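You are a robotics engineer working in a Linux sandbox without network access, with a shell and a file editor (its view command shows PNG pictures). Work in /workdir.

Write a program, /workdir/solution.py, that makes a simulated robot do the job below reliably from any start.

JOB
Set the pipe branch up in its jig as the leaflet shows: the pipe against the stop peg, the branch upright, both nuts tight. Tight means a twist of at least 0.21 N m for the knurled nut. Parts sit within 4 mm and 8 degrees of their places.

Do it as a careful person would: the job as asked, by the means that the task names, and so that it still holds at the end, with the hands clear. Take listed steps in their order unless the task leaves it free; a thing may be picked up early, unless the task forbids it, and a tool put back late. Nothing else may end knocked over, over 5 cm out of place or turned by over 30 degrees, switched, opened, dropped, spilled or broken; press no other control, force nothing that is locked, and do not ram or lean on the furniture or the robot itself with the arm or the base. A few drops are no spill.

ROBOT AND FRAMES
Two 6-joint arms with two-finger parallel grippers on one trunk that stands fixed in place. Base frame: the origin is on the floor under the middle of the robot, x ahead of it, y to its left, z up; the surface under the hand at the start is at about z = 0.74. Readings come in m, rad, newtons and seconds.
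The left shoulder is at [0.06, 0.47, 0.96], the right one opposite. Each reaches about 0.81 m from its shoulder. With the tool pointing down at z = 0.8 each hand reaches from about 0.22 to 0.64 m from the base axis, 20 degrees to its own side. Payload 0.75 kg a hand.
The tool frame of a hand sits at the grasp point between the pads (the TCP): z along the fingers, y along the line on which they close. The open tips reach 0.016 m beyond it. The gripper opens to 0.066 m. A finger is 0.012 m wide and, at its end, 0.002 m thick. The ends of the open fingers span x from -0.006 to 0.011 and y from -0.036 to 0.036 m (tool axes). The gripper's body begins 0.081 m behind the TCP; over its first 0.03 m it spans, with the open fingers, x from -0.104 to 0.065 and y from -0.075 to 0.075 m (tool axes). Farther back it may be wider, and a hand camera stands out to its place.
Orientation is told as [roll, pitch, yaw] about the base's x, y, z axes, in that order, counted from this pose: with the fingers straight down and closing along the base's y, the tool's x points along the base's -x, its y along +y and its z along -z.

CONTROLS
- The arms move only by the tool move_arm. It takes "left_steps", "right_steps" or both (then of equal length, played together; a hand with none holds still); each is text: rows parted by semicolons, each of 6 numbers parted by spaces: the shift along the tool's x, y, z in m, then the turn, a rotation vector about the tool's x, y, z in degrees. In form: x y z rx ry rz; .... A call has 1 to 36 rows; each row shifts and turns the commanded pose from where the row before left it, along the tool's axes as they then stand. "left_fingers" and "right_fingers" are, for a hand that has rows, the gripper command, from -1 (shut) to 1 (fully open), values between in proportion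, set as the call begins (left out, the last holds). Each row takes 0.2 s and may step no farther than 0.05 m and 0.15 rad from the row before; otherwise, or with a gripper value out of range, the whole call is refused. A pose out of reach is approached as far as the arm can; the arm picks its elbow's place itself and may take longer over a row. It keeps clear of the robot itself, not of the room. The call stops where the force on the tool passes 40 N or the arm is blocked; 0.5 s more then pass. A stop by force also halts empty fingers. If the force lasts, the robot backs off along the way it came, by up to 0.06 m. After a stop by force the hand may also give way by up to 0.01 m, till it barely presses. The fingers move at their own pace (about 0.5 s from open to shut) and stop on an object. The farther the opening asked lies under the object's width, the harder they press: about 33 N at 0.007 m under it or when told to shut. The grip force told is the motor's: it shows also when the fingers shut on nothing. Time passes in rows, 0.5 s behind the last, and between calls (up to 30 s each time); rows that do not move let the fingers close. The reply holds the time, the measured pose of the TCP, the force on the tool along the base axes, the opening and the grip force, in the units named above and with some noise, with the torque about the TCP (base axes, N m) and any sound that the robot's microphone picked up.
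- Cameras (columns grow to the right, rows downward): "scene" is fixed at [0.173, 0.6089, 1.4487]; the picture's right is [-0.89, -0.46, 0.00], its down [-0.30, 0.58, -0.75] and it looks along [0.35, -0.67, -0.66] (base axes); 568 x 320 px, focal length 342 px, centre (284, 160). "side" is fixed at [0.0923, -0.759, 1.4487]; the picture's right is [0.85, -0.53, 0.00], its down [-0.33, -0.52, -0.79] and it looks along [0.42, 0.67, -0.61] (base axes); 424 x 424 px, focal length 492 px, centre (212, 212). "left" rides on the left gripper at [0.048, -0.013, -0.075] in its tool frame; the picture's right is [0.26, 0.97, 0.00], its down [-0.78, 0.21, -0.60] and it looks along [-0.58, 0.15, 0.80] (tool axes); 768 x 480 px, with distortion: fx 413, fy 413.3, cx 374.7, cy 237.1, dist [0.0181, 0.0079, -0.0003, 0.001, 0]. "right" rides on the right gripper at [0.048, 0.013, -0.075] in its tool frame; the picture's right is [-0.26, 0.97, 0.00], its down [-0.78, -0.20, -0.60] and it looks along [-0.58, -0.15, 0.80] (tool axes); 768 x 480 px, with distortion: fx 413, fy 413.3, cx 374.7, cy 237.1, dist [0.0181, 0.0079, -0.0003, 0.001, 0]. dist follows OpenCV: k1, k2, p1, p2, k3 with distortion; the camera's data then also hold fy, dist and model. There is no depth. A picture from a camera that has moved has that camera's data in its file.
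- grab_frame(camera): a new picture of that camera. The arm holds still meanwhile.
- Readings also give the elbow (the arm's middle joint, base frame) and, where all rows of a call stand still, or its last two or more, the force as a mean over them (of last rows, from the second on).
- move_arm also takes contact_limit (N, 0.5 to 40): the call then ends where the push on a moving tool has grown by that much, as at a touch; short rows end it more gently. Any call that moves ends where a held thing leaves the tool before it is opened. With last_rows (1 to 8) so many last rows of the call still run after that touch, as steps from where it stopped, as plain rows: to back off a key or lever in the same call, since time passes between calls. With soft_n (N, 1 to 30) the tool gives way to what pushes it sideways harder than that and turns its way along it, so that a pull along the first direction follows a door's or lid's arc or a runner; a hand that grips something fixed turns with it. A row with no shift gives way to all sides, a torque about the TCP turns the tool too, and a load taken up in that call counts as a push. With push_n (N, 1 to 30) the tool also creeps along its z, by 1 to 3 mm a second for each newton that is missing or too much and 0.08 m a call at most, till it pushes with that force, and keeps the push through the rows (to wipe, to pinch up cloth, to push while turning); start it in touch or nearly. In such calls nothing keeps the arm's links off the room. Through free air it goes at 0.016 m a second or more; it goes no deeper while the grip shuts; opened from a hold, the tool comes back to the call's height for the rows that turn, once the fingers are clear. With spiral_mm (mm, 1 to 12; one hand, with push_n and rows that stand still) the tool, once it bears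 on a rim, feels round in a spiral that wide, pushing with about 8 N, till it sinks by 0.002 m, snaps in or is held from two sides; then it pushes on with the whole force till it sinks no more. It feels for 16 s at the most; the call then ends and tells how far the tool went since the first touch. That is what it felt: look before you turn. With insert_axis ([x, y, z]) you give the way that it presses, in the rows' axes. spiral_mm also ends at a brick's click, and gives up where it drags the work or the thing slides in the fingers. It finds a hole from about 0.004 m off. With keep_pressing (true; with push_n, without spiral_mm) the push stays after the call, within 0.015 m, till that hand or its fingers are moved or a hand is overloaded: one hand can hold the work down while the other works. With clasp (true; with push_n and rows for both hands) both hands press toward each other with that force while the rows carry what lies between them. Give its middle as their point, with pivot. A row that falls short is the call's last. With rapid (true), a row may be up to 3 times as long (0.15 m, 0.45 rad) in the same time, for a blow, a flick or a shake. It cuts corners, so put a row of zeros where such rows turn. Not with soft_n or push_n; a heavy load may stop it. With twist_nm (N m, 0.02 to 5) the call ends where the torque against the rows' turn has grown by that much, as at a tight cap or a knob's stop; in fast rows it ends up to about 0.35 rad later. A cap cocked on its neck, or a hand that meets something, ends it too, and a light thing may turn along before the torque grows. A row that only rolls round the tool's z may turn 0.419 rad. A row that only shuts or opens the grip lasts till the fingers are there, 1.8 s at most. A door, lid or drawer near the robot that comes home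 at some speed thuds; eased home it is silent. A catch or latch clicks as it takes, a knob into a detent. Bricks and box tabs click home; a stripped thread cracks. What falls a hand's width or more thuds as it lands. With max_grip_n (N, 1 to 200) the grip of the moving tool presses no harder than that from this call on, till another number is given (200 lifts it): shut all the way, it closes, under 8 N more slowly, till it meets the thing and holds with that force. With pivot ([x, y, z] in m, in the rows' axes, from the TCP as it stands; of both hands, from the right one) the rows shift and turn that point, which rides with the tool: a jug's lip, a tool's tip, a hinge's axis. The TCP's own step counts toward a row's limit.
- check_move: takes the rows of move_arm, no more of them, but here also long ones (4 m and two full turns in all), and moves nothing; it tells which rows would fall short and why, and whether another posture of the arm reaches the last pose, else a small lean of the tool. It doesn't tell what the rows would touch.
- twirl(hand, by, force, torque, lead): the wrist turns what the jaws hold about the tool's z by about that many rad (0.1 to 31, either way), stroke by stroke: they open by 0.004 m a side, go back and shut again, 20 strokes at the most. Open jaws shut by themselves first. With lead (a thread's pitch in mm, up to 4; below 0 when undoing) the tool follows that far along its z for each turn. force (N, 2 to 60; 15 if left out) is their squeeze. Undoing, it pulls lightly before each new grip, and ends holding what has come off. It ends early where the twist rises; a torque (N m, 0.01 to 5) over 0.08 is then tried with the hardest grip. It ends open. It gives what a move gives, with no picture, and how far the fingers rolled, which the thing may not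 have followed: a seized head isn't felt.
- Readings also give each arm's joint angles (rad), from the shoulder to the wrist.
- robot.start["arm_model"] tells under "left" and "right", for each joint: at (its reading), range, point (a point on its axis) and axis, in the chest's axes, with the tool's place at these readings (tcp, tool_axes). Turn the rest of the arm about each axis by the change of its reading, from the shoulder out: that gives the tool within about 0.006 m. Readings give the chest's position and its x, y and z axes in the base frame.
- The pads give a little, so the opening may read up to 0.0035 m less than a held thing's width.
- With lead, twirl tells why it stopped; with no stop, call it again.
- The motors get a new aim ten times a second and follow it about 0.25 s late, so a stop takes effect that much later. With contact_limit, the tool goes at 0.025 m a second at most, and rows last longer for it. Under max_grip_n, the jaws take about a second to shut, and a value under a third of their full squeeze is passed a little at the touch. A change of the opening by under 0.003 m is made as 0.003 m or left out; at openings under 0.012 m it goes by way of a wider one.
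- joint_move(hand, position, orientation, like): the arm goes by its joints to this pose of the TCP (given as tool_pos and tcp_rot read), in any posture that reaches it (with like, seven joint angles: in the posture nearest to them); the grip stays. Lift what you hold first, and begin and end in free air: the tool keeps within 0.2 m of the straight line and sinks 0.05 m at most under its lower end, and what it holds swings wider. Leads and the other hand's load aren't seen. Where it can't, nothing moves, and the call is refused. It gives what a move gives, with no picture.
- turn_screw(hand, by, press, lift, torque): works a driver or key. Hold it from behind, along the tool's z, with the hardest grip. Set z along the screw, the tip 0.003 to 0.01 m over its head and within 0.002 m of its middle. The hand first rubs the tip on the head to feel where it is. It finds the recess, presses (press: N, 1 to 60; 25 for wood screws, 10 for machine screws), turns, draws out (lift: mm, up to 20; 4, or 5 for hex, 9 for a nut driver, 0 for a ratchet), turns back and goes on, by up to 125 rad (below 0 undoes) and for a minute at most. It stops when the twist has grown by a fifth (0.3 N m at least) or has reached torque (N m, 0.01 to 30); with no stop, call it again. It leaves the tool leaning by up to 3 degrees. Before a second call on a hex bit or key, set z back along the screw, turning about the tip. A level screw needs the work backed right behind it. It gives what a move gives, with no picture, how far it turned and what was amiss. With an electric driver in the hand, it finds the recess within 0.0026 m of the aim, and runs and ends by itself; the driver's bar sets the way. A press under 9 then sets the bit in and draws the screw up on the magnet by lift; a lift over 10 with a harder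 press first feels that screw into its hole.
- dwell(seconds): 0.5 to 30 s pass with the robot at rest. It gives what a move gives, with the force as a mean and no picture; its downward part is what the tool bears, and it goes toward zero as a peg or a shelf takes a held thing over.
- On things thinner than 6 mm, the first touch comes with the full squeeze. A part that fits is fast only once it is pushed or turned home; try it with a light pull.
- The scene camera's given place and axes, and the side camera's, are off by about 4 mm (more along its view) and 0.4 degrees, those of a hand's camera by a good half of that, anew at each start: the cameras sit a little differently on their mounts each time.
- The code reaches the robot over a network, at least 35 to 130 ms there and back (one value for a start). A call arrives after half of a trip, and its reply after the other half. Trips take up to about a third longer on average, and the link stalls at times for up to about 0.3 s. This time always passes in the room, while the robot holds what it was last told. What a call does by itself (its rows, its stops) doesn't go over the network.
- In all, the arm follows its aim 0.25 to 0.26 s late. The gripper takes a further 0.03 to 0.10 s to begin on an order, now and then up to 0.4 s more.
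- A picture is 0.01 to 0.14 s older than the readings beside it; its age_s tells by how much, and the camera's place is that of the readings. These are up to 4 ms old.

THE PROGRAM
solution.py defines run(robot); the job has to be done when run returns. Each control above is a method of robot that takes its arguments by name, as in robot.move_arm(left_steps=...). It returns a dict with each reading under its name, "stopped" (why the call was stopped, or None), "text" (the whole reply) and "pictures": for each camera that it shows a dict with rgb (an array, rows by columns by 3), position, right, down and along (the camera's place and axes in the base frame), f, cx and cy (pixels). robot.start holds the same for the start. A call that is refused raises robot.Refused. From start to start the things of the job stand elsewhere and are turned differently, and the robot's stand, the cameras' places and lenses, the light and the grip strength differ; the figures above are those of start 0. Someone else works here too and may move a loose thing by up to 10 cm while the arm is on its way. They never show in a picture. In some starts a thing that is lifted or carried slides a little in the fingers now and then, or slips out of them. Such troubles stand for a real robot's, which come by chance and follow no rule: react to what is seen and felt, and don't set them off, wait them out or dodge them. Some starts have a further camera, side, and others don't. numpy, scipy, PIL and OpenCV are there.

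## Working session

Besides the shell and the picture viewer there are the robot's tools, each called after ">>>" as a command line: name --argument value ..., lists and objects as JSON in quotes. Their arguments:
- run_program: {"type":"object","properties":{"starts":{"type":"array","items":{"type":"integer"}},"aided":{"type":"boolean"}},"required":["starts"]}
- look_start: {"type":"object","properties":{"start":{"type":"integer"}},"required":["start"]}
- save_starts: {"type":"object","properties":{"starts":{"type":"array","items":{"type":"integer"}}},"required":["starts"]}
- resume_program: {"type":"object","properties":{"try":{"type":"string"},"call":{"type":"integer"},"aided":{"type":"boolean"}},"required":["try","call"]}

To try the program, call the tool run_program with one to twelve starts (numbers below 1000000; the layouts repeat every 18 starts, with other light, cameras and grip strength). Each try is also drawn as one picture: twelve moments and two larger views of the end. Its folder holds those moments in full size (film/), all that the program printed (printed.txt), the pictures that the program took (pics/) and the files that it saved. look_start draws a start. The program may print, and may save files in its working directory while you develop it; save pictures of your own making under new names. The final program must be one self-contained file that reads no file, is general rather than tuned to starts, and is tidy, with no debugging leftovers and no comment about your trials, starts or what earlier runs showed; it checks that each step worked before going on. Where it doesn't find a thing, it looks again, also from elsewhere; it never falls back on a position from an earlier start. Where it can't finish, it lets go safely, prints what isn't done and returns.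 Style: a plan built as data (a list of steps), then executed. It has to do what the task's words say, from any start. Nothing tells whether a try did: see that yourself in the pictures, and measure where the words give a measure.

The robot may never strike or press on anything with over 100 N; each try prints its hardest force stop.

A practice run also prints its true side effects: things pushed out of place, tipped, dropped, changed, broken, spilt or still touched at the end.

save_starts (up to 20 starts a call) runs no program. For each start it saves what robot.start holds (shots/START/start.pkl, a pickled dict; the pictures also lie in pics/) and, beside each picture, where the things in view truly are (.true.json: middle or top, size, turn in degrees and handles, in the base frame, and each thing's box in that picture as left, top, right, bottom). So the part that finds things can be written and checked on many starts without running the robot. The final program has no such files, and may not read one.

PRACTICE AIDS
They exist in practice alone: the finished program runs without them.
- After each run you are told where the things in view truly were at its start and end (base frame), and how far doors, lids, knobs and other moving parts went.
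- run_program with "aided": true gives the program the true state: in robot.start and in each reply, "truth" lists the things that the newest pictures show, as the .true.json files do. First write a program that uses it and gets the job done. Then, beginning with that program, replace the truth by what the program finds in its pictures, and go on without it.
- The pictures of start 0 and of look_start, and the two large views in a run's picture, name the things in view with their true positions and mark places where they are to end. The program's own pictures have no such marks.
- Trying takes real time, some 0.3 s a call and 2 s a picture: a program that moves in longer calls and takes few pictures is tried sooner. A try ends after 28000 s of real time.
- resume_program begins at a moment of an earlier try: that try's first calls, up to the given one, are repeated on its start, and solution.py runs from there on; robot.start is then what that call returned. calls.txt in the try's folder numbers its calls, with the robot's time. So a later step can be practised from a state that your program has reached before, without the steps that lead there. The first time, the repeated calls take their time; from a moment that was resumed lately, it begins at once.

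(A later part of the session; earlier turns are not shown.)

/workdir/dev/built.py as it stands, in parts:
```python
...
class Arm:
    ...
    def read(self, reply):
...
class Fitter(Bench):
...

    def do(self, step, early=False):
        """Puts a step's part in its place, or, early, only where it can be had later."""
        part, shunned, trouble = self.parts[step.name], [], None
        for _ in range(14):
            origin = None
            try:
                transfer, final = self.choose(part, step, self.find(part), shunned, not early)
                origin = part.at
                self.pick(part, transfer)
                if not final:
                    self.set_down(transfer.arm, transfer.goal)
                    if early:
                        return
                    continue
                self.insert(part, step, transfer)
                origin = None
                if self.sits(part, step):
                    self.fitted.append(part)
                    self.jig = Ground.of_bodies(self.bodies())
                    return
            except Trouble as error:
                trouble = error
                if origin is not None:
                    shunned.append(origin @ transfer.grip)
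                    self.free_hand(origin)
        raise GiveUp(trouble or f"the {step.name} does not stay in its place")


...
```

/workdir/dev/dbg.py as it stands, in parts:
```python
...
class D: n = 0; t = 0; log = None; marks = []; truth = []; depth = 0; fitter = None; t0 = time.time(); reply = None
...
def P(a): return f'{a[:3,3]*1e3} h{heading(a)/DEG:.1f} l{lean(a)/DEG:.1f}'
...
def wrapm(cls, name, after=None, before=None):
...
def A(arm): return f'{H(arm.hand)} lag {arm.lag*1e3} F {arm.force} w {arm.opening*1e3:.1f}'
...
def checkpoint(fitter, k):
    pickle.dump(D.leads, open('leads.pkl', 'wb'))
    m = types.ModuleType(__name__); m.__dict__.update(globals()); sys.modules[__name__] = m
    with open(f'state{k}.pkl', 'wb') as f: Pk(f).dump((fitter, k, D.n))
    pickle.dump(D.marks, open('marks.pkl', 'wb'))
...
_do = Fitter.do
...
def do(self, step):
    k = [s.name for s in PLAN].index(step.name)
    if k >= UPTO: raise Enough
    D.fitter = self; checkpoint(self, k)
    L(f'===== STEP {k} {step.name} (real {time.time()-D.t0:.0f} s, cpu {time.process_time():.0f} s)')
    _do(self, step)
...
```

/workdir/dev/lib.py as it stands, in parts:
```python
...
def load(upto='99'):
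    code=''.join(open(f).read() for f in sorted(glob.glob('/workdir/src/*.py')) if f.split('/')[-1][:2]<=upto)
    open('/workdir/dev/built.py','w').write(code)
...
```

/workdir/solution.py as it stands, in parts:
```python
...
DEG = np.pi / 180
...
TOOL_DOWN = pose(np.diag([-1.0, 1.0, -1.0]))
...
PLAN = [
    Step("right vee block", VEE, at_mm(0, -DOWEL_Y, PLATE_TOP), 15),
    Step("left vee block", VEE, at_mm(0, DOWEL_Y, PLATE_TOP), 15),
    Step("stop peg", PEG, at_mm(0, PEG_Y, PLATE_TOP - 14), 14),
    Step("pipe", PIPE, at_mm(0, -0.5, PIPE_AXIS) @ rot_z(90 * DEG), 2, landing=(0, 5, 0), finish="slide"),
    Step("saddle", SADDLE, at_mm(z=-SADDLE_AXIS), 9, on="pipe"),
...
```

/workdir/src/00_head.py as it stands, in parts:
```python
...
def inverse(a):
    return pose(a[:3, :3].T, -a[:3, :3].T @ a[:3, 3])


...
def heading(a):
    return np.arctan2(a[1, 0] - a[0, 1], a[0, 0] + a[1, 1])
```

```bash
cd /workdir; cat dev/dbg.py dev/mk.py dev/s.sh dev/l.sh dev/t8.py dev/ov.py
```

```text
# ---- development harness: logging, checkpoints, resume
import pickle, sys, time, types, traceback, os, io, builtins
np.set_printoptions(precision=1, suppress=True, linewidth=200)
class D: n = 0; t = 0; log = None; marks = []; truth = []; depth = 0; fitter = None; t0 = time.time(); reply = None
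def L(*a):
    if D.log is None: D.log = open('log.txt', 'w')
    builtins.print(f'{D.n:4d} {D.t:6.1f}', ' ' * D.depth, *a, file=D.log, flush=True)
def print(*a): L('PRINT', *a); builtins.print(*a)
class Rob:
    def __init__(s, r): s.r = r; s.start = r.start; s.Refused = r.Refused
    def __getattr__(s, name):
        f = getattr(s.r, name)
        def call(**k):
            D.n += 1
            out = f(**k); D.t = out.get('time', D.t); D.reply = out
            if name == 'grab_frame': D.truth = out.get('truth') or []; out['pictures'][k['camera']]['n'] = D.n
            if out.get('stopped'): L('STOPPED', out['stopped'])
            if 'sound' in out.get('text', ''): L('SOUND', [l for l in out['text'].splitlines() if 'sound' in l])
            return out
        return call
def P(a): return f'{a[:3,3]*1e3} h{heading(a)/DEG:.1f} l{lean(a)/DEG:.1f}'
def H(a): return f'{carry(a,PINCH[:3,3])*1e3} tilt{180-lean(a)/DEG:.0f} roll{np.arcsin(a[2,1])/DEG:.0f}'
def wrapm(cls, name, after=None, before=None):
    f = getattr(cls, name)
    def g(self, *a, **k):
        if before:
            m = before(self, *a, **k)
            if m: L(m)
        D.depth += 1
        try: out = f(self, *a, **k)
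        except Trouble as e: L(f'!! {name}: {e}'); raise
        finally: D.depth -= 1
        if after:
            m = after(self, out, *a, **k)
            if m: L(m)
        return out
    setattr(cls, name, g)
_vi = View.__init__
def vi(self, arm, data): _vi(self, arm, data); self.n = data.get('n')
View.__init__ = vi
def mark(view, shape, f, label, screens=()):
    back = inverse(view.camera)
    px = trace(view.picture, shape, f.at, [(o, back @ a) for o, a in screens]).pixels
    D.marks.append((view.n, view.arm.name, label, f.support, f.count, px.astype(np.float32), f.at, view.camera, view.opening, view.arm.mount.value))
    return f'[{view.n}] {label} {f.support:.2f}({f.count}) step {f.step[:3]*1e3} {f.step[3:]/DEG}'
wrapm(View, 'check_jig', lambda v, f, screens=(), tries=1: mark(v, JIG, f, 'jig', screens))
def cp(v, f, part, screens=(), tries=1):
    sd = np.sqrt(np.diag(v.arm.belief.cov[part.guess.index, part.guess.index]))
    return mark(v, part.kind.shape, f, part.kind.name, screens) + f' -> {P(part.at)} sd {sd[:3]*1e3} {sd[3:]/DEG}'
wrapm(View, 'check_part', cp)
wrapm(View, 'check_mount', lambda v, f: None if f.good else f'mount {f.support:.2f}')
wrapm(View, 'discover_jig', lambda v, f, s: f'discover {f.support:.2f}')
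def A(arm): return f'{H(arm.hand)} lag {arm.lag*1e3} F {arm.force} w {arm.opening*1e3:.1f}'
wrapm(Arm, 'inch', lambda a, o, way, *r: f'inch {way*1e3} -> {A(a)}')
wrapm(Arm, 'stir', lambda a, o, r: f'stir {r*1e3:.1f} -> {A(a)}')
wrapm(Arm, 'glide', lambda a, o, *g, **k: f'glide to {H(g[-1])} -> {A(a)}')
wrapm(Arm, 'set_fingers', lambda a, o, w: f'fingers {w} -> {A(a)}')
wrapm(Arm, 'creep', lambda a, o, g, *r, **k: f'crept {o}', lambda a, g, *r, **k: f'creep to {H(g)}')
wrapm(Bench, 'go', lambda b, o, arm, g, *r: f'go {arm.name} {H(g)} -> {A(arm)} q {arm.joints/DEG}')
wrapm(Bench, 'inspect', lambda b, o, part, lead: f'inspected {bool(o)} {P(part.at)} ' + T(part), lambda b, part, lead: f'inspect {part.kind.name} {P(lead)}')
wrapm(Bench, 'survey', lambda b, o, *r: f'surveyed base {P(inverse(b.base.value))} offs {[a.offsets.value/DEG for a in b.arms]}', lambda b, *r: 'survey')
wrapm(Fitter, 'plan', lambda b, o, *r: f'PLAN {o[0].arm.name} final {o[1]} cost {o[0].cost:.1f} w {o[0].width*1e3:.0f} pick {H(r[0].at@o[0].grip)} put {H(o[0].goal@o[0].grip)} goal {P(o[0].goal)}')
for _n in ('pick', 'bring', 'let_go', 'set_down', 'insert', 'recover', 'slide'):
    wrapm(Fitter, _n, None, lambda b, *r, _n=_n, **k: _n.upper())
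wrapm(Fitter, 'sink', lambda b, o, *r: f'SUNK {o*1e3:.1f}', lambda b, *r: 'SINK')
wrapm(Fitter, 'look_at_load', lambda b, o, arm, *r: f'load {P(arm.load.at)} ' + T(arm.load))
wrapm(Fitter, 'sits', lambda b, o, part, step: f'SITS {o} {P(part.at)} ' + T(part))
OX = {0:(0,0),1:(5,0),2:(5,5),3:(5,5),4:(5,10),5:(5,10),6:(5,5),7:(0,0),8:(5,5),9:(5,5),10:(5,5),11:(5,5),12:(0,5),13:(0,0),14:(0,0),15:(0,-5),16:(0,0),17:(0,10)}
def T(part):
    if not D.truth: return ''
    o = inverse(D.fitter.base.value)[:3, 3]
    origin = np.array([0.471 + 0.05 * round((o[0] - 0.471) / 0.05), -0.06 + 0.05 * round((o[1] + 0.06) / 0.05), 0.74])
    mid = carry(part.at, part.kind.shape.middle)
    t = min(D.truth, key=lambda t: np.linalg.norm(t['centre'] - origin - mid))
    return f"| truth {t['name']} {(t['centre']-origin)*1e3} err {(mid-t['centre']+origin)*1e3} yaw {t['yaw']} tilt {t['tilt']}"
KINDS = {k.name: k for k in (VEE, PEG, PIPE, SADDLE, STRAP, NUT, BRANCH, FLANGE)}
class Pk(pickle.Pickler):
    def persistent_id(s, o):
        if isinstance(o, Rob): return 'robot'
        if isinstance(o, Kind): return o.name
    def reducer_override(s, o):
        if isinstance(o, Picture):
            d = {k: v for k, v in o.__dict__.items() if k not in ('slopes', 'colours', 'rgb', 'open_view')}
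            return repic, (d, cv2.imencode('.png', o.rgb)[1], cv2.imencode('.png', o.open_view)[1])
        return NotImplemented
def repic(d, rgb, ov):
    p = Picture(dict(rgb=cv2.imdecode(rgb, -1), f=1, cx=0, cy=0, right=[1,0,0], down=[0,1,0], along=[0,0,1], position=[0,0,0]))
    p.__dict__.update(d); p.open_view = cv2.imdecode(ov, -1); return p
class Unpk(pickle.Unpickler):
    def persistent_load(s, k): return s.robot if k == 'robot' else KINDS[k]
    def find_class(s, m, n): return globals()[n] if n in globals() and not m.startswith(('numpy', 'builtins', 'scipy')) else super().find_class(m, n)
D.leads = []
_send = Arm.send
def send(self, path, fingers=None, **o):
    before = self.joints.copy(); out = _send(self, path, fingers, **o)
    D.leads.append((D.n, self.name, sys._getframe(2).f_code.co_name, before, np.array(path), self.joints.copy(), self.command, self.force, self.moment, self.load.kind.name if self.load else None))
    return out
Arm.send = send
wrapm(Arm, 'settle', lambda a, o: f'settle -> {A(a)}')
def checkpoint(fitter, k):
    pickle.dump(D.leads, open('leads.pkl', 'wb'))
    m = types.ModuleType(__name__); m.__dict__.update(globals()); sys.modules[__name__] = m
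    with open(f'state{k}.pkl', 'wb') as f: Pk(f).dump((fitter, k, D.n))
    pickle.dump(D.marks, open('marks.pkl', 'wb'))
def restore(path, robot):
    u = Unpk(open(path, 'rb')); u.robot = robot; return u.load()
RESUME = None; UPTO = 99; EXTRA = None
_do = Fitter.do
class Enough(BaseException): pass
def do(self, step):
    k = [s.name for s in PLAN].index(step.name)
    if k >= UPTO: raise Enough
    D.fitter = self; checkpoint(self, k)
    L(f'===== STEP {k} {step.name} (real {time.time()-D.t0:.0f} s, cpu {time.process_time():.0f} s)')
    _do(self, step)
Fitter.do = do
_run = run
def run(robot):
    robot = Rob(robot)
    try:
        if RESUME:
            fitter, k, D.n = restore(RESUME, robot); D.fitter = fitter
            if EXTRA: EXTRA(fitter)
            else:
                for step in PLAN[k:]: fitter.do(step)
        else: _run(robot)
        L('END')
    except Enough: L('ENOUGH'); checkpoint(D.fitter, UPTO)
    except Exception as e:
        L('CRASH', traceback.format_exc()); builtins.print('crash', repr(e))
    pickle.dump(D.marks, open('marks.pkl', 'wb')); pickle.dump(D.leads, open('leads.pkl', 'wb'))
    L(f'real {time.time()-D.t0:.0f} s, cpu {time.process_time():.0f} s')
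#!/usr/bin/env python
"""mk.py [extra files or NAME=VALUE ...]: builds solution.py from src plus extra dev files / settings"""
import sys,glob
code=''.join(open(f).read() for f in sorted(glob.glob('/workdir/src/*.py')))
for f in sys.argv[1:]: code+='\n\n'+(f if '=' in f else open(f).read())+'\n'
open('/workdir/solution.py','w').write(code)
compile(code,'solution.py','exec')
print(len(code.splitlines()),'lines')
#!/bin/bash
# s.sh RUNGLOB [first step] : key lines of logs
for d in /workdir/runs/$1*; do echo "#### $(basename $d)"; sed -n "/STEP ${2:-}/,\$p" $d/log.txt | grep -E 'STEP|PLAN|!!|SUNK|SITS|CRASH|SOUND|inspected False|PRINT|Error|END|ENOUGH|survey$|stir|NUT' | sed -E 's/ +/ /g; s/\[ /[/g; s/^ ?([0-9]+) [0-9.]+ /\1 /; s/ goal .*//; s/ \(real.*//; s/===== //; s/\| truth [a-z ]*/T/; s/ err \[[^]]*\]//; s/; the commanded.*//' | awk '{if($2=="!!"){if($1==p)next;p=$1} print}' | cut -c1-130; tail -1 $d/log.txt; done
#!/bin/bash
# l.sh RUN from to [width]
awk -v a=$2 -v b=$3 '$1>=a && $1<=b' /workdir/runs/$1*/log.txt | sed -E 's/ +/ /g; s/\[ /[/g; s/ \]/]/g; s/^ ?([0-9]+) [0-9.]+ /\1 /; s/ sd \[[^]]*\] \[[^]]*\]//' | grep -v 'jig 0.00(0)' | cut -c1-${4:-150}
"""planning feasibility on the true layouts"""
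from sv import *
import os
K=dict(vee=VEE,strap=STRAP,pipe=PIPE,peg=PEG,saddle=SADDLE,branch=BRANCH,flange=FLANGE,nut=NUT)
def bench(n):
    class R: start=sstart(n)
    b=Fitter(R,PLAN);arms={a.name:a for a in b.arms};f=f'/tmp/bench{n}.pkl'
    if not os.path.exists(f):
        V=[View(arms[l[0]],l[2]) for l in slog(n)]
        for h in arms:
            vs=[v for v in V if v.arm.name==h]
            for v in vs: v.resume().check_mount()
            arms[h].wood=wood_colour(vs);b.calibrate(vs)
        for v in V: v.resume().check_jig((),3)
        P=[]
        for k,at in tparts(n):
            at=shift(-.0025)@at
            if k in('pipe','strap','saddle'):
                p=Part(K[k],b.belief);vs=sorted(V,key=lambda v:np.linalg.norm(v.picture.project(carry(inverse(v.camera),at[:3,3]))-[384,200]))[:3]
                b.identify(p,vs,at,1.5);at=p.at
            P.append((k,at))
        pickle.dump(([g.value for g in b.belief.guesses[:7]],Ground.of_views(V,b.bodies()).heights,P),open(f,'wb'))
    vals,h,P=pickle.load(open(f,'rb'))
    for g,v in zip(b.belief.guesses,vals): g.value=v
    b.clutter=Ground(h)
    return b,P
if __name__=='__main__':
  Ground.of_views_=Ground.of_views
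  for n in map(int,sys.argv[1:]):
    Ground.of_views=Ground.of_views_
    b,P=bench(n);out=[];Ground.of_views=lambda *a,**k:Ground.of_bodies([])
    b.leads=lambda kind,*a:[at for k,at in P if K[k] is kind]
    out.append(str([s.name for s in PLAN if b.hemmed_in(s)]))
    for step in PLAN:
        c=[(k,at) for k,at in P if K[k] is step.kind];o=[]
        for k,at in c:
            p=Part(step.kind,b.belief);p.guess.value=at
            try: t,final=b.choose(p,step,[],[]);o.append((t.cost,at,'%.0f'%t.cost+('s%.0f'%(t.start.skew/DEG) if t.start.skew else '')))
            except Trouble: o.append((99,at,'NONE'))
        out.append(c[0][0]+' '+'/'.join(x[2] for x in o))
        at=min(o,key=lambda x:x[0])[1];P=[x for x in P if x[1] is not at]
        b.clutter=b.clutter.without((step.kind.shape,at))
        p.guess.value=step.place;b.parts[step.name]=p;b.fitted.append(p);b.jig=Ground.of_bodies(b.bodies())
    print(n,'  '.join(out),flush=True)
"""ov.py RUN n1 n2 ... : overlays of fits on pictures -> v/a.png ; option -z zooms on the last fit"""
import sys,pickle,glob,cv2,numpy as np
a=sys.argv[1:];z='-z' in a;raw='-r' in a;a=[x for x in a if x[0]!='-']
d=glob.glob(f'/workdir/runs/{a[0]}*')[0];M=pickle.load(open(d+'/marks.pkl','rb'))
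ims=[]
G=[int(l.split()[0]) for l in open(d+'/calls.txt') if 'grab_frame' in l]
F=sorted([f for f in glob.glob(d+'/pics/*.png') if '/000_' not in f],key=lambda f:int(f.split('/')[-1].split('_')[0]))
FILE=dict(zip(G[::-1],F[::-1]))
for n in map(int,a[1:]):
    im=cv2.imread(FILE[n]);last={}
    for m in M:
        if m[0]==n: last[m[2]]=m
    x0=y0=0;s=1.0;w,h=768,480
    if z and last:
        ms=[m for m in last.values() if len(m[5])]
        c=(ms[-1][5].min(0)+ms[-1][5].max(0))/2 if ms else np.array([384,240]);s=2.0;w,h=384,240
        x0=int(np.clip(c[0]-w/2,0,768-w));y0=int(np.clip(c[1]-h/2,0,480-h))
    im=cv2.resize(im[y0:y0+h,x0:x0+w],None,fx=s,fy=s,interpolation=cv2.INTER_CUBIC)
    im=(255*(im/255.)**.65).astype(np.uint8)
    for k,m in enumerate(last.values()):
        col=[(0,255,255),(0,255,0),(255,0,255),(255,255,0)][k%4]
        if not raw:
            for u,v in m[5]: cv2.circle(im,(int(((u-x0+.5)*s-.5)*16),int(((v-y0+.5)*s-.5)*16)),12,col,-1,cv2.LINE_AA,4)
        cv2.putText(im,f'{m[2]} {m[3]:.2f}({m[4]})',(60,16+16*k),0,.5,col,1)
    cv2.putText(im,str(n),(3,16),0,.55,(255,255,255),1);ims.append(im)
c=1 if len(ims)==1 else 2 if len(ims)<=6 else 3
while len(ims)%c: ims.append(ims[0]*0)
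o=np.vstack([np.hstack(ims[i:i+c]) for i in range(0,len(ims),c)])
if c==3: o=cv2.resize(o,None,fx=2/3,fy=2/3,interpolation=cv2.INTER_AREA)
cv2.imwrite('/workdir/v/a.png',o)
```

```bash
cd /workdir; python - <<'E'
s=open('dev/dbg.py').read()
s=s.replace("""wrapm(Arm, 'inch', lambda a, o, way, *r: f'inch {way*1e3} -> {A(a)}')""",
"""wrapm(Arm, 'inch', lambda a, o, way, twist=np.zeros(3), key=None, dip=0: f'inch {way*1e3} dip {dip*1e3:.1f} tw {np.linalg.norm(twist)/DEG:.1f} -> {A(a)}' + (f' Mz {a.moment[2]:.2f} h {heading(a.hand @ TOOL_DOWN)/DEG:.1f}' if twist[2] and not twist[0] else ''))
wrapm(Arm, 'circle', lambda a, o, hand, axis, f, l, fi, *r, **k: f'NUT circle {f/DEG:.0f}->{l/DEG:.0f} at {heading(a.hand @ inverse(hand))/DEG:.1f} Mz {a.moment[2]:.2f} {o} {A(a)}')""")
s=s.replace("wrapm(Fitter, 'plan', lambda b, o, *r: f'PLAN {o[0].arm.name} final {o[1]} cost {o[0].cost:.1f} w {o[0].width*1e3:.0f} pick",
"wrapm(Fitter, 'choose', lambda b, o, *r: f'PLAN {o[0].arm.name} final {o[1]} cost {o[0].cost:.1f} skew {o[0].start.skew/DEG:.0f} w {o[0].width*1e3:.0f} pick")
s=s.replace("'insert', 'recover', 'slide')","'insert', 'free_hand', 'slide', 'plumb', 'screw', 'tighten', 'ease')")
s=s.replace("wrapm(Fitter, 'sink', lambda b, o, *r: f'SUNK {o*1e3:.1f}', lambda b, *r: 'SINK')",
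"wrapm(Fitter, 'sink', lambda b, o, arm, goal, *r, **k: f'SUNK {(arm.load.at-goal)[:3,3]*1e3} Fz {arm.force[2]}', lambda b, *r, **k: 'SINK')")
s=s.replace("wrapm(Fitter, 'look_at_load', lambda b, o, arm, *r: f'load {P(arm.load.at)} '","wrapm(Fitter, 'sees_load', lambda b, o, arm, *r: f'load {o} {P(arm.load.at)} '")
s=s.replace("""def do(self, step):
    k = [s.name for s in PLAN].index(step.name)
    if k >= UPTO: raise Enough
    D.fitter = self; checkpoint(self, k)
""","""def do(self, step, early=False):
    k = [s.name for s in PLAN].index(step.name)
    D.fitter = self
    if k >= UPTO and not early: raise Enough
    if not early: checkpoint(self, k)
    D.limit = D.n + BUDGET
""").replace("    _do(self, step)\n","    _do(self, step, early)\n").replace("RESUME = None; UPTO = 99;","RESUME = None; BUDGET = 450; UPTO = 99;")
s=s.replace("            D.n += 1\n","            D.n += 1\n            if D.n > D.limit: raise RuntimeError('budget')\n").replace("class D: n = 0;","class D: limit = 1e9; n = 0;")
open('dev/dbg.py','w').write(s)
E
python dev/mk.py dev/dbg.py
```

```text
2154 lines
```

>>> run_program --starts '[0,2,8,13]' --aided true

```text
start 0: the program ran to its end; ended at 2495 s after 1405 calls; force stops 0; side effects: pj nut0 is still touched; picture: runs/027_start0/film.png
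truly, at the start (base frame, m): vee block middle [0.588, -0.186, 0.757], turned 160.0 degrees; clamp strap middle [0.525, -0.308, 0.745], turned -27.0 degrees; vee block middle [0.603, -0.404, 0.757], turned 170.0 degrees; clamp strap middle [0.289, -0.27, 0.745], turned -141.0 degrees; drilled pipe middle [0.507, -0.358, 0.771], turned -85.0 degrees; stop peg middle [0.59, 0.288, 0.771], turned -12.0 degrees; branch saddle middle [0.39, -0.118, 0.755], turned -84.0 degrees; short branch pipe middle [0.623, 0.05, 0.77], turned -110.0 degrees; pipe flange middle [0.494, 0.18, 0.749], turned -118.0 degrees; knurled nut middle [0.41, 0.182, 0.748], turned -35.0 degrees; knurled nut middle [0.389, 0.272, 0.748], turned 98.0 degrees
truly, at the end (base frame, m): vee block middle [0.471, 0.038, 0.773], turned 90.0 degrees; clamp strap middle [0.505, 0.0, 0.824], turned -89.0 degrees; vee block middle [0.471, -0.158, 0.773], turned -90.0 degrees; clamp strap middle [0.504, -0.12, 0.824], turned -89.0 degrees; drilled pipe middle [0.471, -0.06, 0.798], turned 90.0 degrees; stop peg middle [0.471, -0.189, 0.773], turned 9.0 degrees; branch saddle middle [0.471, -0.061, 0.826], turned -90.0 degrees; short branch pipe middle [0.623, 0.05, 0.77], turned -110.0 degrees; pipe flange middle [0.494, 0.18, 0.749], turned -118.0 degrees; knurled nut middle [0.507, 0.0, 0.837], turned -96.0 degrees; knurled nut middle [0.507, -0.12, 0.837], turned 57.0 degrees; leaflet middle [0.781, -0.07, 0.873], turned -94.0 degrees; scrap tray middle [0.481, -0.6, 0.754], turned -90.0 degrees; square tube leg middle [0.465, 0.44, 0.795], turned -90.0 degrees; square tube leg middle [0.555, 0.44, 0.795], turned -90.0 degrees
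crash RuntimeError('budget')

start 2: the program ran to its end; ended at 2738 s after 1503 calls; force stops 0; side effects: pj nut0 is still touched; picture: runs/027_start2/film.png
truly, at the start (base frame, m): vee block middle [0.392, -0.4, 0.757], turned 162.0 degrees; clamp strap middle [0.427, -0.316, 0.745], turned -91.0 degrees; vee block middle [0.566, -0.351, 0.757], turned 152.0 degrees; clamp strap middle [0.576, -0.238, 0.745], turned 92.0 degrees; drilled pipe middle [0.486, -0.325, 0.774], turned -90.0 degrees; stop peg middle [0.608, 0.263, 0.771], turned -173.0 degrees; branch saddle middle [0.409, 0.002, 0.755], turned -28.0 degrees; short branch pipe middle [0.678, 0.207, 0.77], turned 10.0 degrees; pipe flange middle [0.331, 0.214, 0.749], turned 2.0 degrees; knurled nut middle [0.552, 0.238, 0.748], turned 58.0 degrees; knurled nut middle [0.58, 0.338, 0.748], turned 41.0 degrees
truly, at the end (base frame, m): vee block middle [0.521, 0.088, 0.773], turned -90.0 degrees; clamp strap middle [0.555, 0.049, 0.824], turned -90.0 degrees; vee block middle [0.521, -0.108, 0.773], turned 90.0 degrees; clamp strap middle [0.554, -0.07, 0.824], turned -90.0 degrees; drilled pipe middle [0.521, -0.011, 0.798], turned 90.0 degrees; stop peg middle [0.521, -0.139, 0.773], turned 112.0 degrees; branch saddle middle [0.521, -0.01, 0.826], turned -91.0 degrees; short branch pipe middle [0.678, 0.207, 0.77], turned 10.0 degrees; pipe flange middle [0.331, 0.214, 0.749], turned 2.0 degrees; knurled nut middle [0.557, 0.05, 0.837], turned 24.0 degrees; knurled nut middle [0.557, -0.07, 0.837], turned -60.0 degrees; leaflet middle [0.803, -0.057, 0.873], turned -92.0 degrees; square tube leg middle [0.515, 0.49, 0.795], turned -90.0 degrees; square tube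 leg middle [0.605, 0.49, 0.795], turned -90.0 degrees
crash RuntimeError('budget')

start 8: the program ran to its end; ended at 582 s after 386 calls; force stops 0; side effects: none; picture: runs/027_start8/film.png
truly, at the start (base frame, m): vee block middle [0.682, -0.307, 0.757], turned -173.0 degrees; clamp strap middle [0.341, -0.168, 0.745], turned -88.0 degrees; vee block middle [0.348, -0.049, 0.757], turned 145.0 degrees; clamp strap middle [0.755, -0.335, 0.745], turned -5.0 degrees; drilled pipe middle [0.495, -0.364, 0.764], turned 19.0 degrees; stop peg middle [0.546, 0.215, 0.771], turned -43.0 degrees; branch saddle middle [0.397, 0.226, 0.755], turned -29.0 degrees; short branch pipe middle [0.505, 0.281, 0.77], turned 56.0 degrees; pipe flange middle [0.575, 0.373, 0.749], turned 116.0 degrees; knurled nut middle [0.327, 0.066, 0.748], turned -97.0 degrees; knurled nut middle [0.49, 0.36, 0.748], turned 43.0 degrees
truly, at the end (base frame, m): vee block middle [0.521, -0.108, 0.773], turned -90.0 degrees; clamp strap middle [0.341, -0.168, 0.745], turned -88.0 degrees; vee block middle [0.521, 0.088, 0.773], turned 90.0 degrees; clamp strap middle [0.755, -0.335, 0.745], turned -5.0 degrees; drilled pipe middle [0.521, -0.012, 0.798], turned -90.0 degrees; stop peg middle [0.521, -0.139, 0.773], turned -38.0 degrees; branch saddle middle [0.521, -0.012, 0.826], turned -88.0 degrees; short branch pipe middle [0.505, 0.281, 0.77], turned 56.0 degrees; pipe flange middle [0.575, 0.373, 0.749], turned 116.0 degrees; knurled nut middle [0.327, 0.066, 0.748], turned -97.0 degrees; knurled nut middle [0.49, 0.36, 0.748], turned 43.0 degrees; scrap tray middle [0.531, -0.55, 0.754], turned -90.0 degrees; square tube leg middle [0.515, 0.49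, 0.795], turned -90.0 degrees; leaflet middle [0.834, -0.018, 0.873], turned -95.0 degrees; leaflet middle [0.795, -0.81, 0.873], turned -90.0 degrees
crash GiveUp(Trouble('no hand can take the right strap to its place'))

start 13: the program ran to its end; ended at 676 s after 439 calls; force stops 0; side effects: none; picture: runs/027_start13/film.png
truly, at the start (base frame, m): vee block middle [0.361, -0.013, 0.757], turned 133.0 degrees; clamp strap middle [0.504, -0.282, 0.745], turned 68.0 degrees; vee block middle [0.624, -0.329, 0.757], turned -80.0 degrees; clamp strap middle [0.592, -0.489, 0.745], turned -80.0 degrees; drilled pipe middle [0.386, -0.332, 0.761], turned 89.0 degrees; stop peg middle [0.661, 0.295, 0.771], turned 53.0 degrees; branch saddle middle [0.559, 0.308, 0.755], turned -80.0 degrees; short branch pipe middle [0.545, 0.149, 0.77], turned 33.0 degrees; pipe flange middle [0.333, 0.21, 0.749], turned 139.0 degrees; knurled nut middle [0.334, 0.104, 0.748], turned 44.0 degrees; knurled nut middle [0.476, 0.249, 0.748], turned -106.0 degrees; square tube leg middle [0.345, 0.745, 0.795], turned -90.0 degrees; square tube leg middle [0.345, 0.835, 0.795], turned -90.0 degrees; cross rib middle [0.52, 0.616, 0.769], turned 0.0 degrees; short apron middle [0.52, 0.582, 0.769], turned 0.0 degrees; cross rib middle [0.52, 0.548, 0.769], turned 0.0 degrees
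truly, at the end (base frame, m): vee block middle [0.471, 0.038, 0.773], turned 90.0 degrees; clamp strap middle [0.504, -0.282, 0.745], turned 68.0 degrees; vee block middle [0.471, -0.158, 0.773], turned -90.0 degrees; clamp strap middle [0.592, -0.489, 0.745], turned -80.0 degrees; drilled pipe middle [0.471, -0.062, 0.798], turned 90.0 degrees; stop peg middle [0.471, -0.19, 0.773], turned -11.0 degrees; branch saddle middle [0.471, -0.063, 0.826], turned -88.0 degrees; short branch pipe middle [0.545, 0.149, 0.77], turned 33.0 degrees; pipe flange middle [0.333, 0.21, 0.749], turned 139.0 degrees; knurled nut middle [0.334, 0.104, 0.748], turned 44.0 degrees; knurled nut middle [0.476, 0.249, 0.748], turned -106.0 degrees; scrap tray middle [0.481, -0.6, 0.754], turned -90.0 degrees; square tube leg middle [0.465, 0.44, 0.795], turned -90.0 degrees; short apron middle [0.52, 0.514, 0.769], turned 0.0 degrees; square tube leg middle [0.345, 0.745, 0.795], turned -90.0 degrees; square tube leg middle [0.555, 0.44, 0.795], turned -90.0 degrees
crash GiveUp('no saddle is to be seen')
```

```bash
cd /workdir; dev/s.sh 027_start0 | head -120 | cut -c1-150
```

```text
#### 027_start0
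33 STEP 0 right vee block
38 PLAN right final True cost 0.2 skew 0 w 52 pick [131.9 -343.3 22.4] tilt0 roll0 put [0. -98. 40.] tilt0 roll0
65 SUNK [0.1 0.1 0.7] Fz 8.4
70 SITS True [0.3 -97.8 16.3] h0.1 l0.2 T[0. -98. 33.] yaw -90.0 tilt 0
70 STEP 1 left vee block
74 PLAN right final False cost 8.2 skew 0 w 24 pick [123.2 -109.8 13.9] tilt22 roll-0 put [-131.5 74.7 15. ] tilt22 roll0
98 SUNK [1.7 2.2 1. ] Fz 7.0
105 PLAN left final True cost 0.4 skew 0 w 52 pick [-138.3 62.1 23.9] tilt8 roll-0 put [-0. 98. 40.] tilt8 roll0
136 SUNK [1.4 -0.1 0.8] Fz 6.1
141 SITS True [0.2 97.7 15.9] h179.9 l0.3 T[0. 98. 33.] yaw 90.0 tilt 0
141 STEP 2 stop peg
145 PLAN left final False cost 5.2 skew 0 w 16 pick [121.6 347.3 41.5] tilt0 roll-0 put [-140. 60. 42.] tilt0 roll0
166 !! glide: the left arm was stopped: stopped in row 9 (left hand): the held thing left the tool
180 PLAN left final False cost 5.2 skew 0 w 16 pick [120.9 350. 41.5] tilt0 roll-0 put [-140. 60. 42.] tilt0 roll0
201 SUNK [-0.1 -0.6 -0.6] Fz 7.0
208 PLAN right final True cost 0.1 skew 0 w 16 pick [-139.8 57.8 41.3] tilt1 roll1 put [-0. -128.6 44. ] tilt0 roll0
239 SUNK [-0.8 -0.1 -0.7] Fz 6.6
245 SITS True [-0.1 -128.6 2.6] h15.0 l0.2 T[0. -129. 33.] yaw 7.0 tilt 0
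245 STEP 3 pipe
249 PLAN right final True cost 0.5 skew 0 w 42 pick [36.9 -296.9 29.4] tilt4 roll2 put [0. -0.5 57.9] tilt8 roll0
274 SUNK [-0. 0.9 0. ] Fz 9.2
289 SITS True [-0.2 -2.5 58.3] h-90.0 l0.5 T[0. -2. 58.] yaw 90.0 tilt 0
289 STEP 4 saddle
293 PLAN right final True cost 0.3 skew 0 w 34 pick [-80.1 -57.5 17.7] tilt8 roll-0 put [0. -0.5 89.3] tilt8 roll0
316 !! bring: the saddle met something on its way down
327 SUNK [1.8 0.8 1.6] Fz 5.6
334 inspected False [-77.1 -57.4 -1.3] h95.8 l0.8 T[-78. -57. 15.] yaw -83.0 tilt 0
344 PLAN right final True cost 0.7 skew 0 w 34 pick [-77.3 -57. 17.9] tilt8 roll-0 put [0. -0.5 89.3] tilt7 roll0
374 SUNK [-0.3 1.1 -0.1] Fz 6.2
379 SITS True [-1. -0. 70.9] h89.7 l2.0 T[0. 0. 86.] yaw -91.0 tilt 0
379 STEP 5 right strap
384 PLAN right final True cost 1.0 skew 0 w 22 pick [-185.1 -203.7 8.9] tilt0 roll0 put [25.6 -60. 88.3] tilt0 roll0
420 SUNK [-1.4 0.6 -0.9] Fz 11.9
425 SITS True [33.6 -60.5 78.9] h-0.1 l1.6 T[33. -60. 84.] yaw -90.0 tilt 0
425 STEP 6 left strap
429 inspected False [-187.5 -198.7 0. ] h125.6 l0.0 T[0. -129. 33.] yaw 9.0 tilt 0
432 !! go: the left arm was stopped: out of reach
437 inspected False [50.9 -385.5 0. ] h126.2 l0.0 T[55. -248. 5.] yaw -27.0 tilt 0
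441 PLAN right final False cost 8.5 skew 0 w 22 pick [59. -240.5 8.2] tilt0 roll-0 put [-140. 68. 9.5] tilt0 roll0
462 SUNK [-0. 1.5 0.2] Fz 6.1
469 PLAN right final True cost 2.6 skew 0 w 22 pick [-140.2 53.9 10.8] tilt30 roll-0 put [25.6 60. 89.8] tilt30 roll0
502 !! bring: the strap met something on its way down
516 SUNK [0.4 1. 0.1] Fz 6.4
524 PLAN right final True cost 2.8 skew 0 w 22 pick [-139.6 39.8 10.7] tilt22 roll0 put [11.6 60. 89.8] tilt22 roll0
552 !! bring: the strap met something on its way down
567 SUNK [0.6 0.4 -0.2] Fz 8.5
575 PLAN right final True cost 2.8 skew 0 w 22 pick [-138.8 38.4 10.3] tilt22 roll0 put [11.7 60. 89.8] tilt22 roll0
602 !! bring: the strap met something on its way down
615 SUNK [0.7 -0.5 0.3] Fz 6.8
622 PLAN right final True cost 2.9 skew 0 w 22 pick [-136.5 50.4 10.7] tilt30 roll0 put [25.6 60. 89.8] tilt30 roll0
677 SUNK [1. 0.3 0.4] Fz 7.2
682 SITS True [34.2 59.8 79.9] h0.7 l0.9 T[34. 60. 84.] yaw -89.0 tilt 0
682 STEP 7 right nut
687 PLAN left final False cost 5.2 skew 0 w 30 pick [-80.6 332. 13.5] tilt0 roll-0 put [-140. 60. 13.] tilt0 roll0
711 SUNK [1.3 -1.5 2.2] Fz 10.2
718 PLAN right final True cost 0.2 skew 0 w 30 pick [-138.9 57.6 15.1] tilt9 roll2 put [36.1 -60. 101.6] tilt8 roll0
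758 SUNK [-0.4 -0.3 1.6] Fz 6.0
760 NUT circle 0->0 at -0.1 Mz 0.00 None [32.8 -61.8 108.9] tilt7 roll0 lag [6.6 5.8 32.1] F [6.3 4. -1.5] w 44.4
768 NUT circle 0->-75 at -74.1 Mz 0.03 None [33.6 -58.7 112.1] tilt8 roll1 lag [4.2 2.3 5.7] F [-1.2 0. 3.7] w 28.4
769 NUT circle -74->0 at -0.1 Mz -0.04 None [34.1 -61.4 109.5] tilt8 roll0 lag [5.6 3.3 8.9] F [-6. -3.9 -0.3] w 44.4
771 NUT circle 0->-75 at -74.0 Mz 0.02 None [34.2 -58.9 109.7] tilt8 roll0 lag [4.4 2.4 7.3] F [-3.1 -1.2 0.2] w 28.8
772 NUT circle -74->0 at 0.1 Mz 0.00 None [35.1 -62.5 109.2] tilt7 roll0 lag [5.1 3.1 8.9] F [-6.4 -4.3 0.1] w 44.0
774 NUT circle 0->-75 at -74.3 Mz 0.00 None [34.2 -58.9 109.4] tilt8 roll0 lag [4.2 2.2 7.5] F [-6. -3.6 0.2] w 28.4
775 NUT circle -74->0 at 0.2 Mz -0.01 None [34.5 -63.2 109.4] tilt8 roll0 lag [5.1 4.4 8.3] F [-3.6 -2.2 0. ] w 44.4
779 NUT circle 0->-75 at -74.4 Mz 0.02 None [34.5 -58.6 109.7] tilt8 roll1 lag [3.8 2.8 7.2] F [-2.6 -2.1 1. ] w 28.8
780 NUT circle -74->0 at -0.0 Mz -0.02 None [34.8 -62.4 109.2] tilt8 roll0 lag [5.3 3.5 8.7] F [-5.5 -3.7 0.3] w 44.0
782 NUT circle 0->-75 at -74.4 Mz 0.06 None [34.7 -59.6 108.3] tilt8 roll0 lag [3.5 2.4 7.2] F [-1.9 -2.1 -0.3] w 28.4
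783 NUT circle -74->0 at 0.2 Mz -0.03 None [35.1 -62.1 109. ] tilt8 roll0 lag [4.5 3.8 8.4] F [-6.3 -4.4 -0.3] w 44.4
786 NUT circle 0->-75 at -74.2 Mz 0.02 None [33.4 -59.2 110.1] tilt8 roll0 lag [4.9 2.4 5.1] F [-2.1 0.7 3.7] w 28.8
787 NUT circle -74->0 at -0.2 Mz -0.05 None [35.1 -62.1 107.9] tilt8 roll0 lag [4.8 3.4 9. ] F [-5.1 -3.3 0.1] w 44.0
790 NUT circle 0->-75 at -74.4 Mz 0.07 None [34.1 -59.2 108.3] tilt8 roll0 lag [4.2 2.5 7.7] F [-3.8 -0.6 0.3] w 28.4
791 NUT circle -74->0 at 0.0 Mz -0.02 None [33.5 -61.9 108. ] tilt8 roll0 lag [5.8 3.4 8.8] F [-6.2 -4. -0.5] w 44.4
793 NUT circle 0->-75 at -74.3 Mz 0.07 None [34. -58.7 108.5] tilt8 roll1 lag [3.9 2.2 6.5] F [0.4 2.2 2.5] w 28.8
794 NUT circle -74->0 at 0.2 Mz -0.04 None [34.8 -62.3 109.2] tilt8 roll0 lag [5.5 3.4 8.2] F [-4.9 -3.8 0.1] w 44.0
796 NUT circle 0->-75 at -74.6 Mz 0.02 None [33.8 -58.9 108.5] tilt8 roll0 lag [4.6 2.2 6.4] F [-3.3 -1.5 1.4] w 28.4
797 NUT circle -75->0 at 0.0 Mz -0.02 None [35.3 -62.4 108.4] tilt8 roll0 lag [5. 3.5 8.1] F [-6.7 -3.9 1.6] w 44.4
800 NUT circle 0->-75 at -74.3 Mz 0.04 None [33.6 -58.6 108. ] tilt7 roll0 lag [3.8 2.3 6.6] F [-3. -2. 1.] w 28.8
801 NUT circle -74->0 at -0.0 Mz -0.02 None [35. -62.2 108.1] tilt8 roll0 lag [5.3 3.5 8. ] F [-4.4 -2.1 0.2] w 44.0
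803 NUT circle 0->-75 at -74.6 Mz 0.02 None [34. -58.8 107.7] tilt7 roll0 lag [4.3 2.1 6.8] F [-3. -2.8 -0.4] w 28.4
804 NUT circle -75->0 at -0.1 Mz 0.00 None [34.6 -62. 107.5] tilt8 roll0 lag [5.2 3.5 8.2] F [-6.3 -4.4 0.3] w 44.4
806 NUT circle 0->-75 at -74.5 Mz 0.05 None [32.7 -59.1 109.5] tilt7 roll0 lag [5.7 2. 4.7] F [-6.4 -3.8 2.8] w 28.8
807 NUT circle -75->0 at -0.1 Mz 0.01 None [34.4 -62.6 106.3] tilt8 roll0 lag [5.2 3.9 9.2] F [-5.2 -3.8 0.9] w 44.0
810 NUT circle 0->-75 at -74.7 Mz 0.03 None [34.8 -58.8 106.7] tilt8 roll0 lag [3.3 2.4 7.2] F [-2.2 -2.1 -0.5] w 28.4
811 NUT circle -75->0 at -0.1 Mz 0.02 None [33.8 -61.7 106.3] tilt8 roll0 lag [5.6 3.2 8.6] F [-3.8 -2.5 0.9] w 44.4
813 NUT circle 0->-75 at -74.2 Mz 0.07 None [33.9 -58.8 108.5] tilt8 roll0 lag [4.7 2.3 5.8] F [-6.6 -3.9 2.3] w 28.8
814 NUT circle -74->0 at 0.2 Mz 0.03 None [34.3 -62.7 106.3] tilt8 roll0 lag [6. 4. 9.] F [-5.3 -4.4 -0.5] w 44.0
816 NUT circle 0->-75 at -74.2 Mz 0.04 None [34.1 -58.8 106. ] tilt8 roll0 lag [4. 2.4 6.5] F [-3.3 -1.1 0. ] w 28.4
817 NUT circle -74->0 at -0.1 Mz -0.04 None [34.3 -62.7 105.2] tilt8 roll0 lag [5.3 3.6 9.1] F [-5.5 -4. -0.5] w 44.4
820 NUT circle 0->-75 at -74.3 Mz 0.05 None [34. -58.9 107.1] tilt8 roll0 lag [4.4 2.3 6. ] F [-4.3 -2.8 1.8] w 28.8
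821 NUT circle -74->0 at -0.0 Mz 0.00 None [34.9 -62.3 104.7] tilt8 roll0 lag [4.6 3.5 8.9] F [-5.5 -4. -0.2] w 44.0
823 NUT circle 0->-75 at -74.4 Mz 0.06 None [34.2 -59. 107.4] tilt7 roll1 lag [4.7 2.3 5.7] F [-6.8 -3.5 2.5] w 28.4
824 NUT circle -74->0 at -0.3 Mz 0.02 None [34.9 -62.9 105.8] tilt8 roll0 lag [4.9 4.1 8.3] F [-5.8 -3.2 0. ] w 44.4
826 NUT circle 0->-75 at -74.3 Mz 0.03 None [33.5 -59.1 106.2] tilt7 roll0 lag [4.8 2.5 5.7] F [-5.5 -3.7 1.9] w 28.8
827 NUT circle -74->0 at 0.2 Mz -0.03 None [34. -63. 104.9] tilt8 roll0 lag [5.9 4.3 8.6] F [-5.9 -3.5 0.5] w 44.0
830 NUT circle 0->-75 at -74.3 Mz 0.06 None [34.5 -58.5 107.5] tilt8 roll0 lag [3.8 2.5 6. ] F [-2.4 -1.8 1.6] w 28.4
831 NUT circle -74->0 at -0.2 Mz -0.01 None [34.4 -61.7 105.3] tilt8 roll0 lag [5.4 3.2 8. ] F [-3.7 -2.9 0.3] w 44.4
833 NUT circle 0->-75 at -74.3 Mz 0.02 None [33.1 -58.9 105.9] tilt7 roll0 lag [5.1 2.1 6. ] F [-6.7 -4.6 2.2] w 28.8
834 NUT circle -74->0 at -0.1 Mz -0.02 None [34.8 -61.8 105.6] tilt7 roll0 lag [5.5 3.1 7.9] F [-5.7 -2.4 0.5] w 44.0
836 NUT circle 0->-75 at -74.4 Mz 0.01 None [33.7 -58.9 105.4] tilt8 roll1 lag [4.6 2.5 5.7] F [-4. -2. 0.9] w 28.4
837 NUT circle -74->0 at -0.1 Mz 0.02 None [34.2 -62.3 104.2] tilt8 roll0 lag [5.2 3.7 8.9] F [-6.1 -3.5 -0.7] w 44.4
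840 NUT circle 0->-75 at -74.1 Mz 0.03 None [33.7 -58.9 107.6] tilt8 roll1 lag [4.3 2.4 4.6] F [-4.3 -2.8 2.4] w 28.8
841 NUT circle -74->0 at -0.0 Mz 0.03 None [35.1 -62.5 103.9] tilt7 roll0 lag [4.9 3.5 8.6] F [-2.8 -1.8 1. ] w 44.0
845 NUT circle 0->-75 at -74.4 Mz 0.07 None [34.4 -59.2 104.6] tilt8 roll1 lag [4.1 2.3 5.9] F [-4.4 -1.4 2. ] w 28.4
846 NUT circle -74->0 at -0.0 Mz -0.03 None [35.1 -62.1 103.7] tilt8 roll0 lag [5. 3.6 8.8] F [-5.7 -2.8 0.6] w 44.4
848 NUT circle 0->-75 at -74.2 Mz 0.05 None [33.2 -58.8 106.5] tilt8 roll0 lag [5.3 2.3 4.9] F [-7.7 -4.4 2.5] w 28.8
849 NUT circle -74->0 at 0.1 Mz 0.02 None [34.8 -62.5 103.4] tilt8 roll0 lag [4.8 3.9 9.2] F [-6.3 -4.2 0.8] w 44.0
852 NUT circle 0->-75 at -74.4 Mz 0.06 None [34.4 -58.5 105. ] tilt8 roll1 lag [4. 2.4 6. ] F [-5.2 -3. 1.8] w 28.4
853 NUT circle -74->0 at 0.1 Mz 0.03 None [34.7 -62.4 103.6] tilt8 roll0 lag [5.3 3.9 8.8] F [-3.4 -2.4 0.1] w 44.4
856 NUT circle 0->-75 at -74.2 Mz -0.03 None [34.2 -58.4 104.4] tilt8 roll0 lag [4.4 2.3 6.1] F [-0.3 0.7 3.4] w 28.8
857 NUT circle -74->0 at 0.0 Mz -0.02 None [34.7 -61.9 103.4] tilt8 roll0 lag [5. 3.4 8.5] F [-4.7 -2. 0.3] w 44.0
859 NUT circle 0->-75 at -74.4 Mz -0.02 None [34.8 -59.4 102.5] tilt8 roll0 lag [4.1 2.1 7. ] F [0.5 1.4 3.1] w 28.4
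860 NUT circle -74->0 at 0.2 Mz 0.01 None [35.1 -62.1 103.4] tilt8 roll0 lag [4.9 3.6 7.8] F [-2.2 -1.9 1.7] w 44.4
864 NUT circle 0->-75 at -74.3 Mz 0.03 None [33.5 -59. 104.8] tilt8 roll0 lag [4.8 2.5 4.5] F [-7.1 -3.9 3.9] w 28.8
865 NUT circle -74->0 at 0.0 Mz 0.01 None [35.3 -62. 103.1] tilt8 roll0 lag [4.9 3.2 8.4] F [-4. -2.1 1.3] w 44.0
869 NUT circle 0->-75 at -73.5 Mz 0.32 None [34. -59.2 104.7] tilt8 roll0 lag [4.8 2.1 5.5] F [-5.2 -2.4 2.2] w 28.4
870 NUT circle -73->0 at -0.1 Mz -0.01 None [34.3 -61.5 103. ] tilt7 roll-0 lag [5.6 3.2 7.8] F [-6.4 -5.1 0.6] w 44.4
873 NUT circle 0->-75 at -11.8 Mz -0.01 stopped in row 16 (right hand): the torque grew by the amount asked
886 NUT circle -12->0 at 0.1 Mz -0.02 None [36.5 -59.6 103.5] tilt8 roll0 lag [3. 1.5 7.7] F [-5.4 -3.6 -0.3] w 44.4
889 NUT circle 0->-75 at -0.8 Mz 0.01 stopped in row 5 (right hand): the torque grew by the amount asked
```

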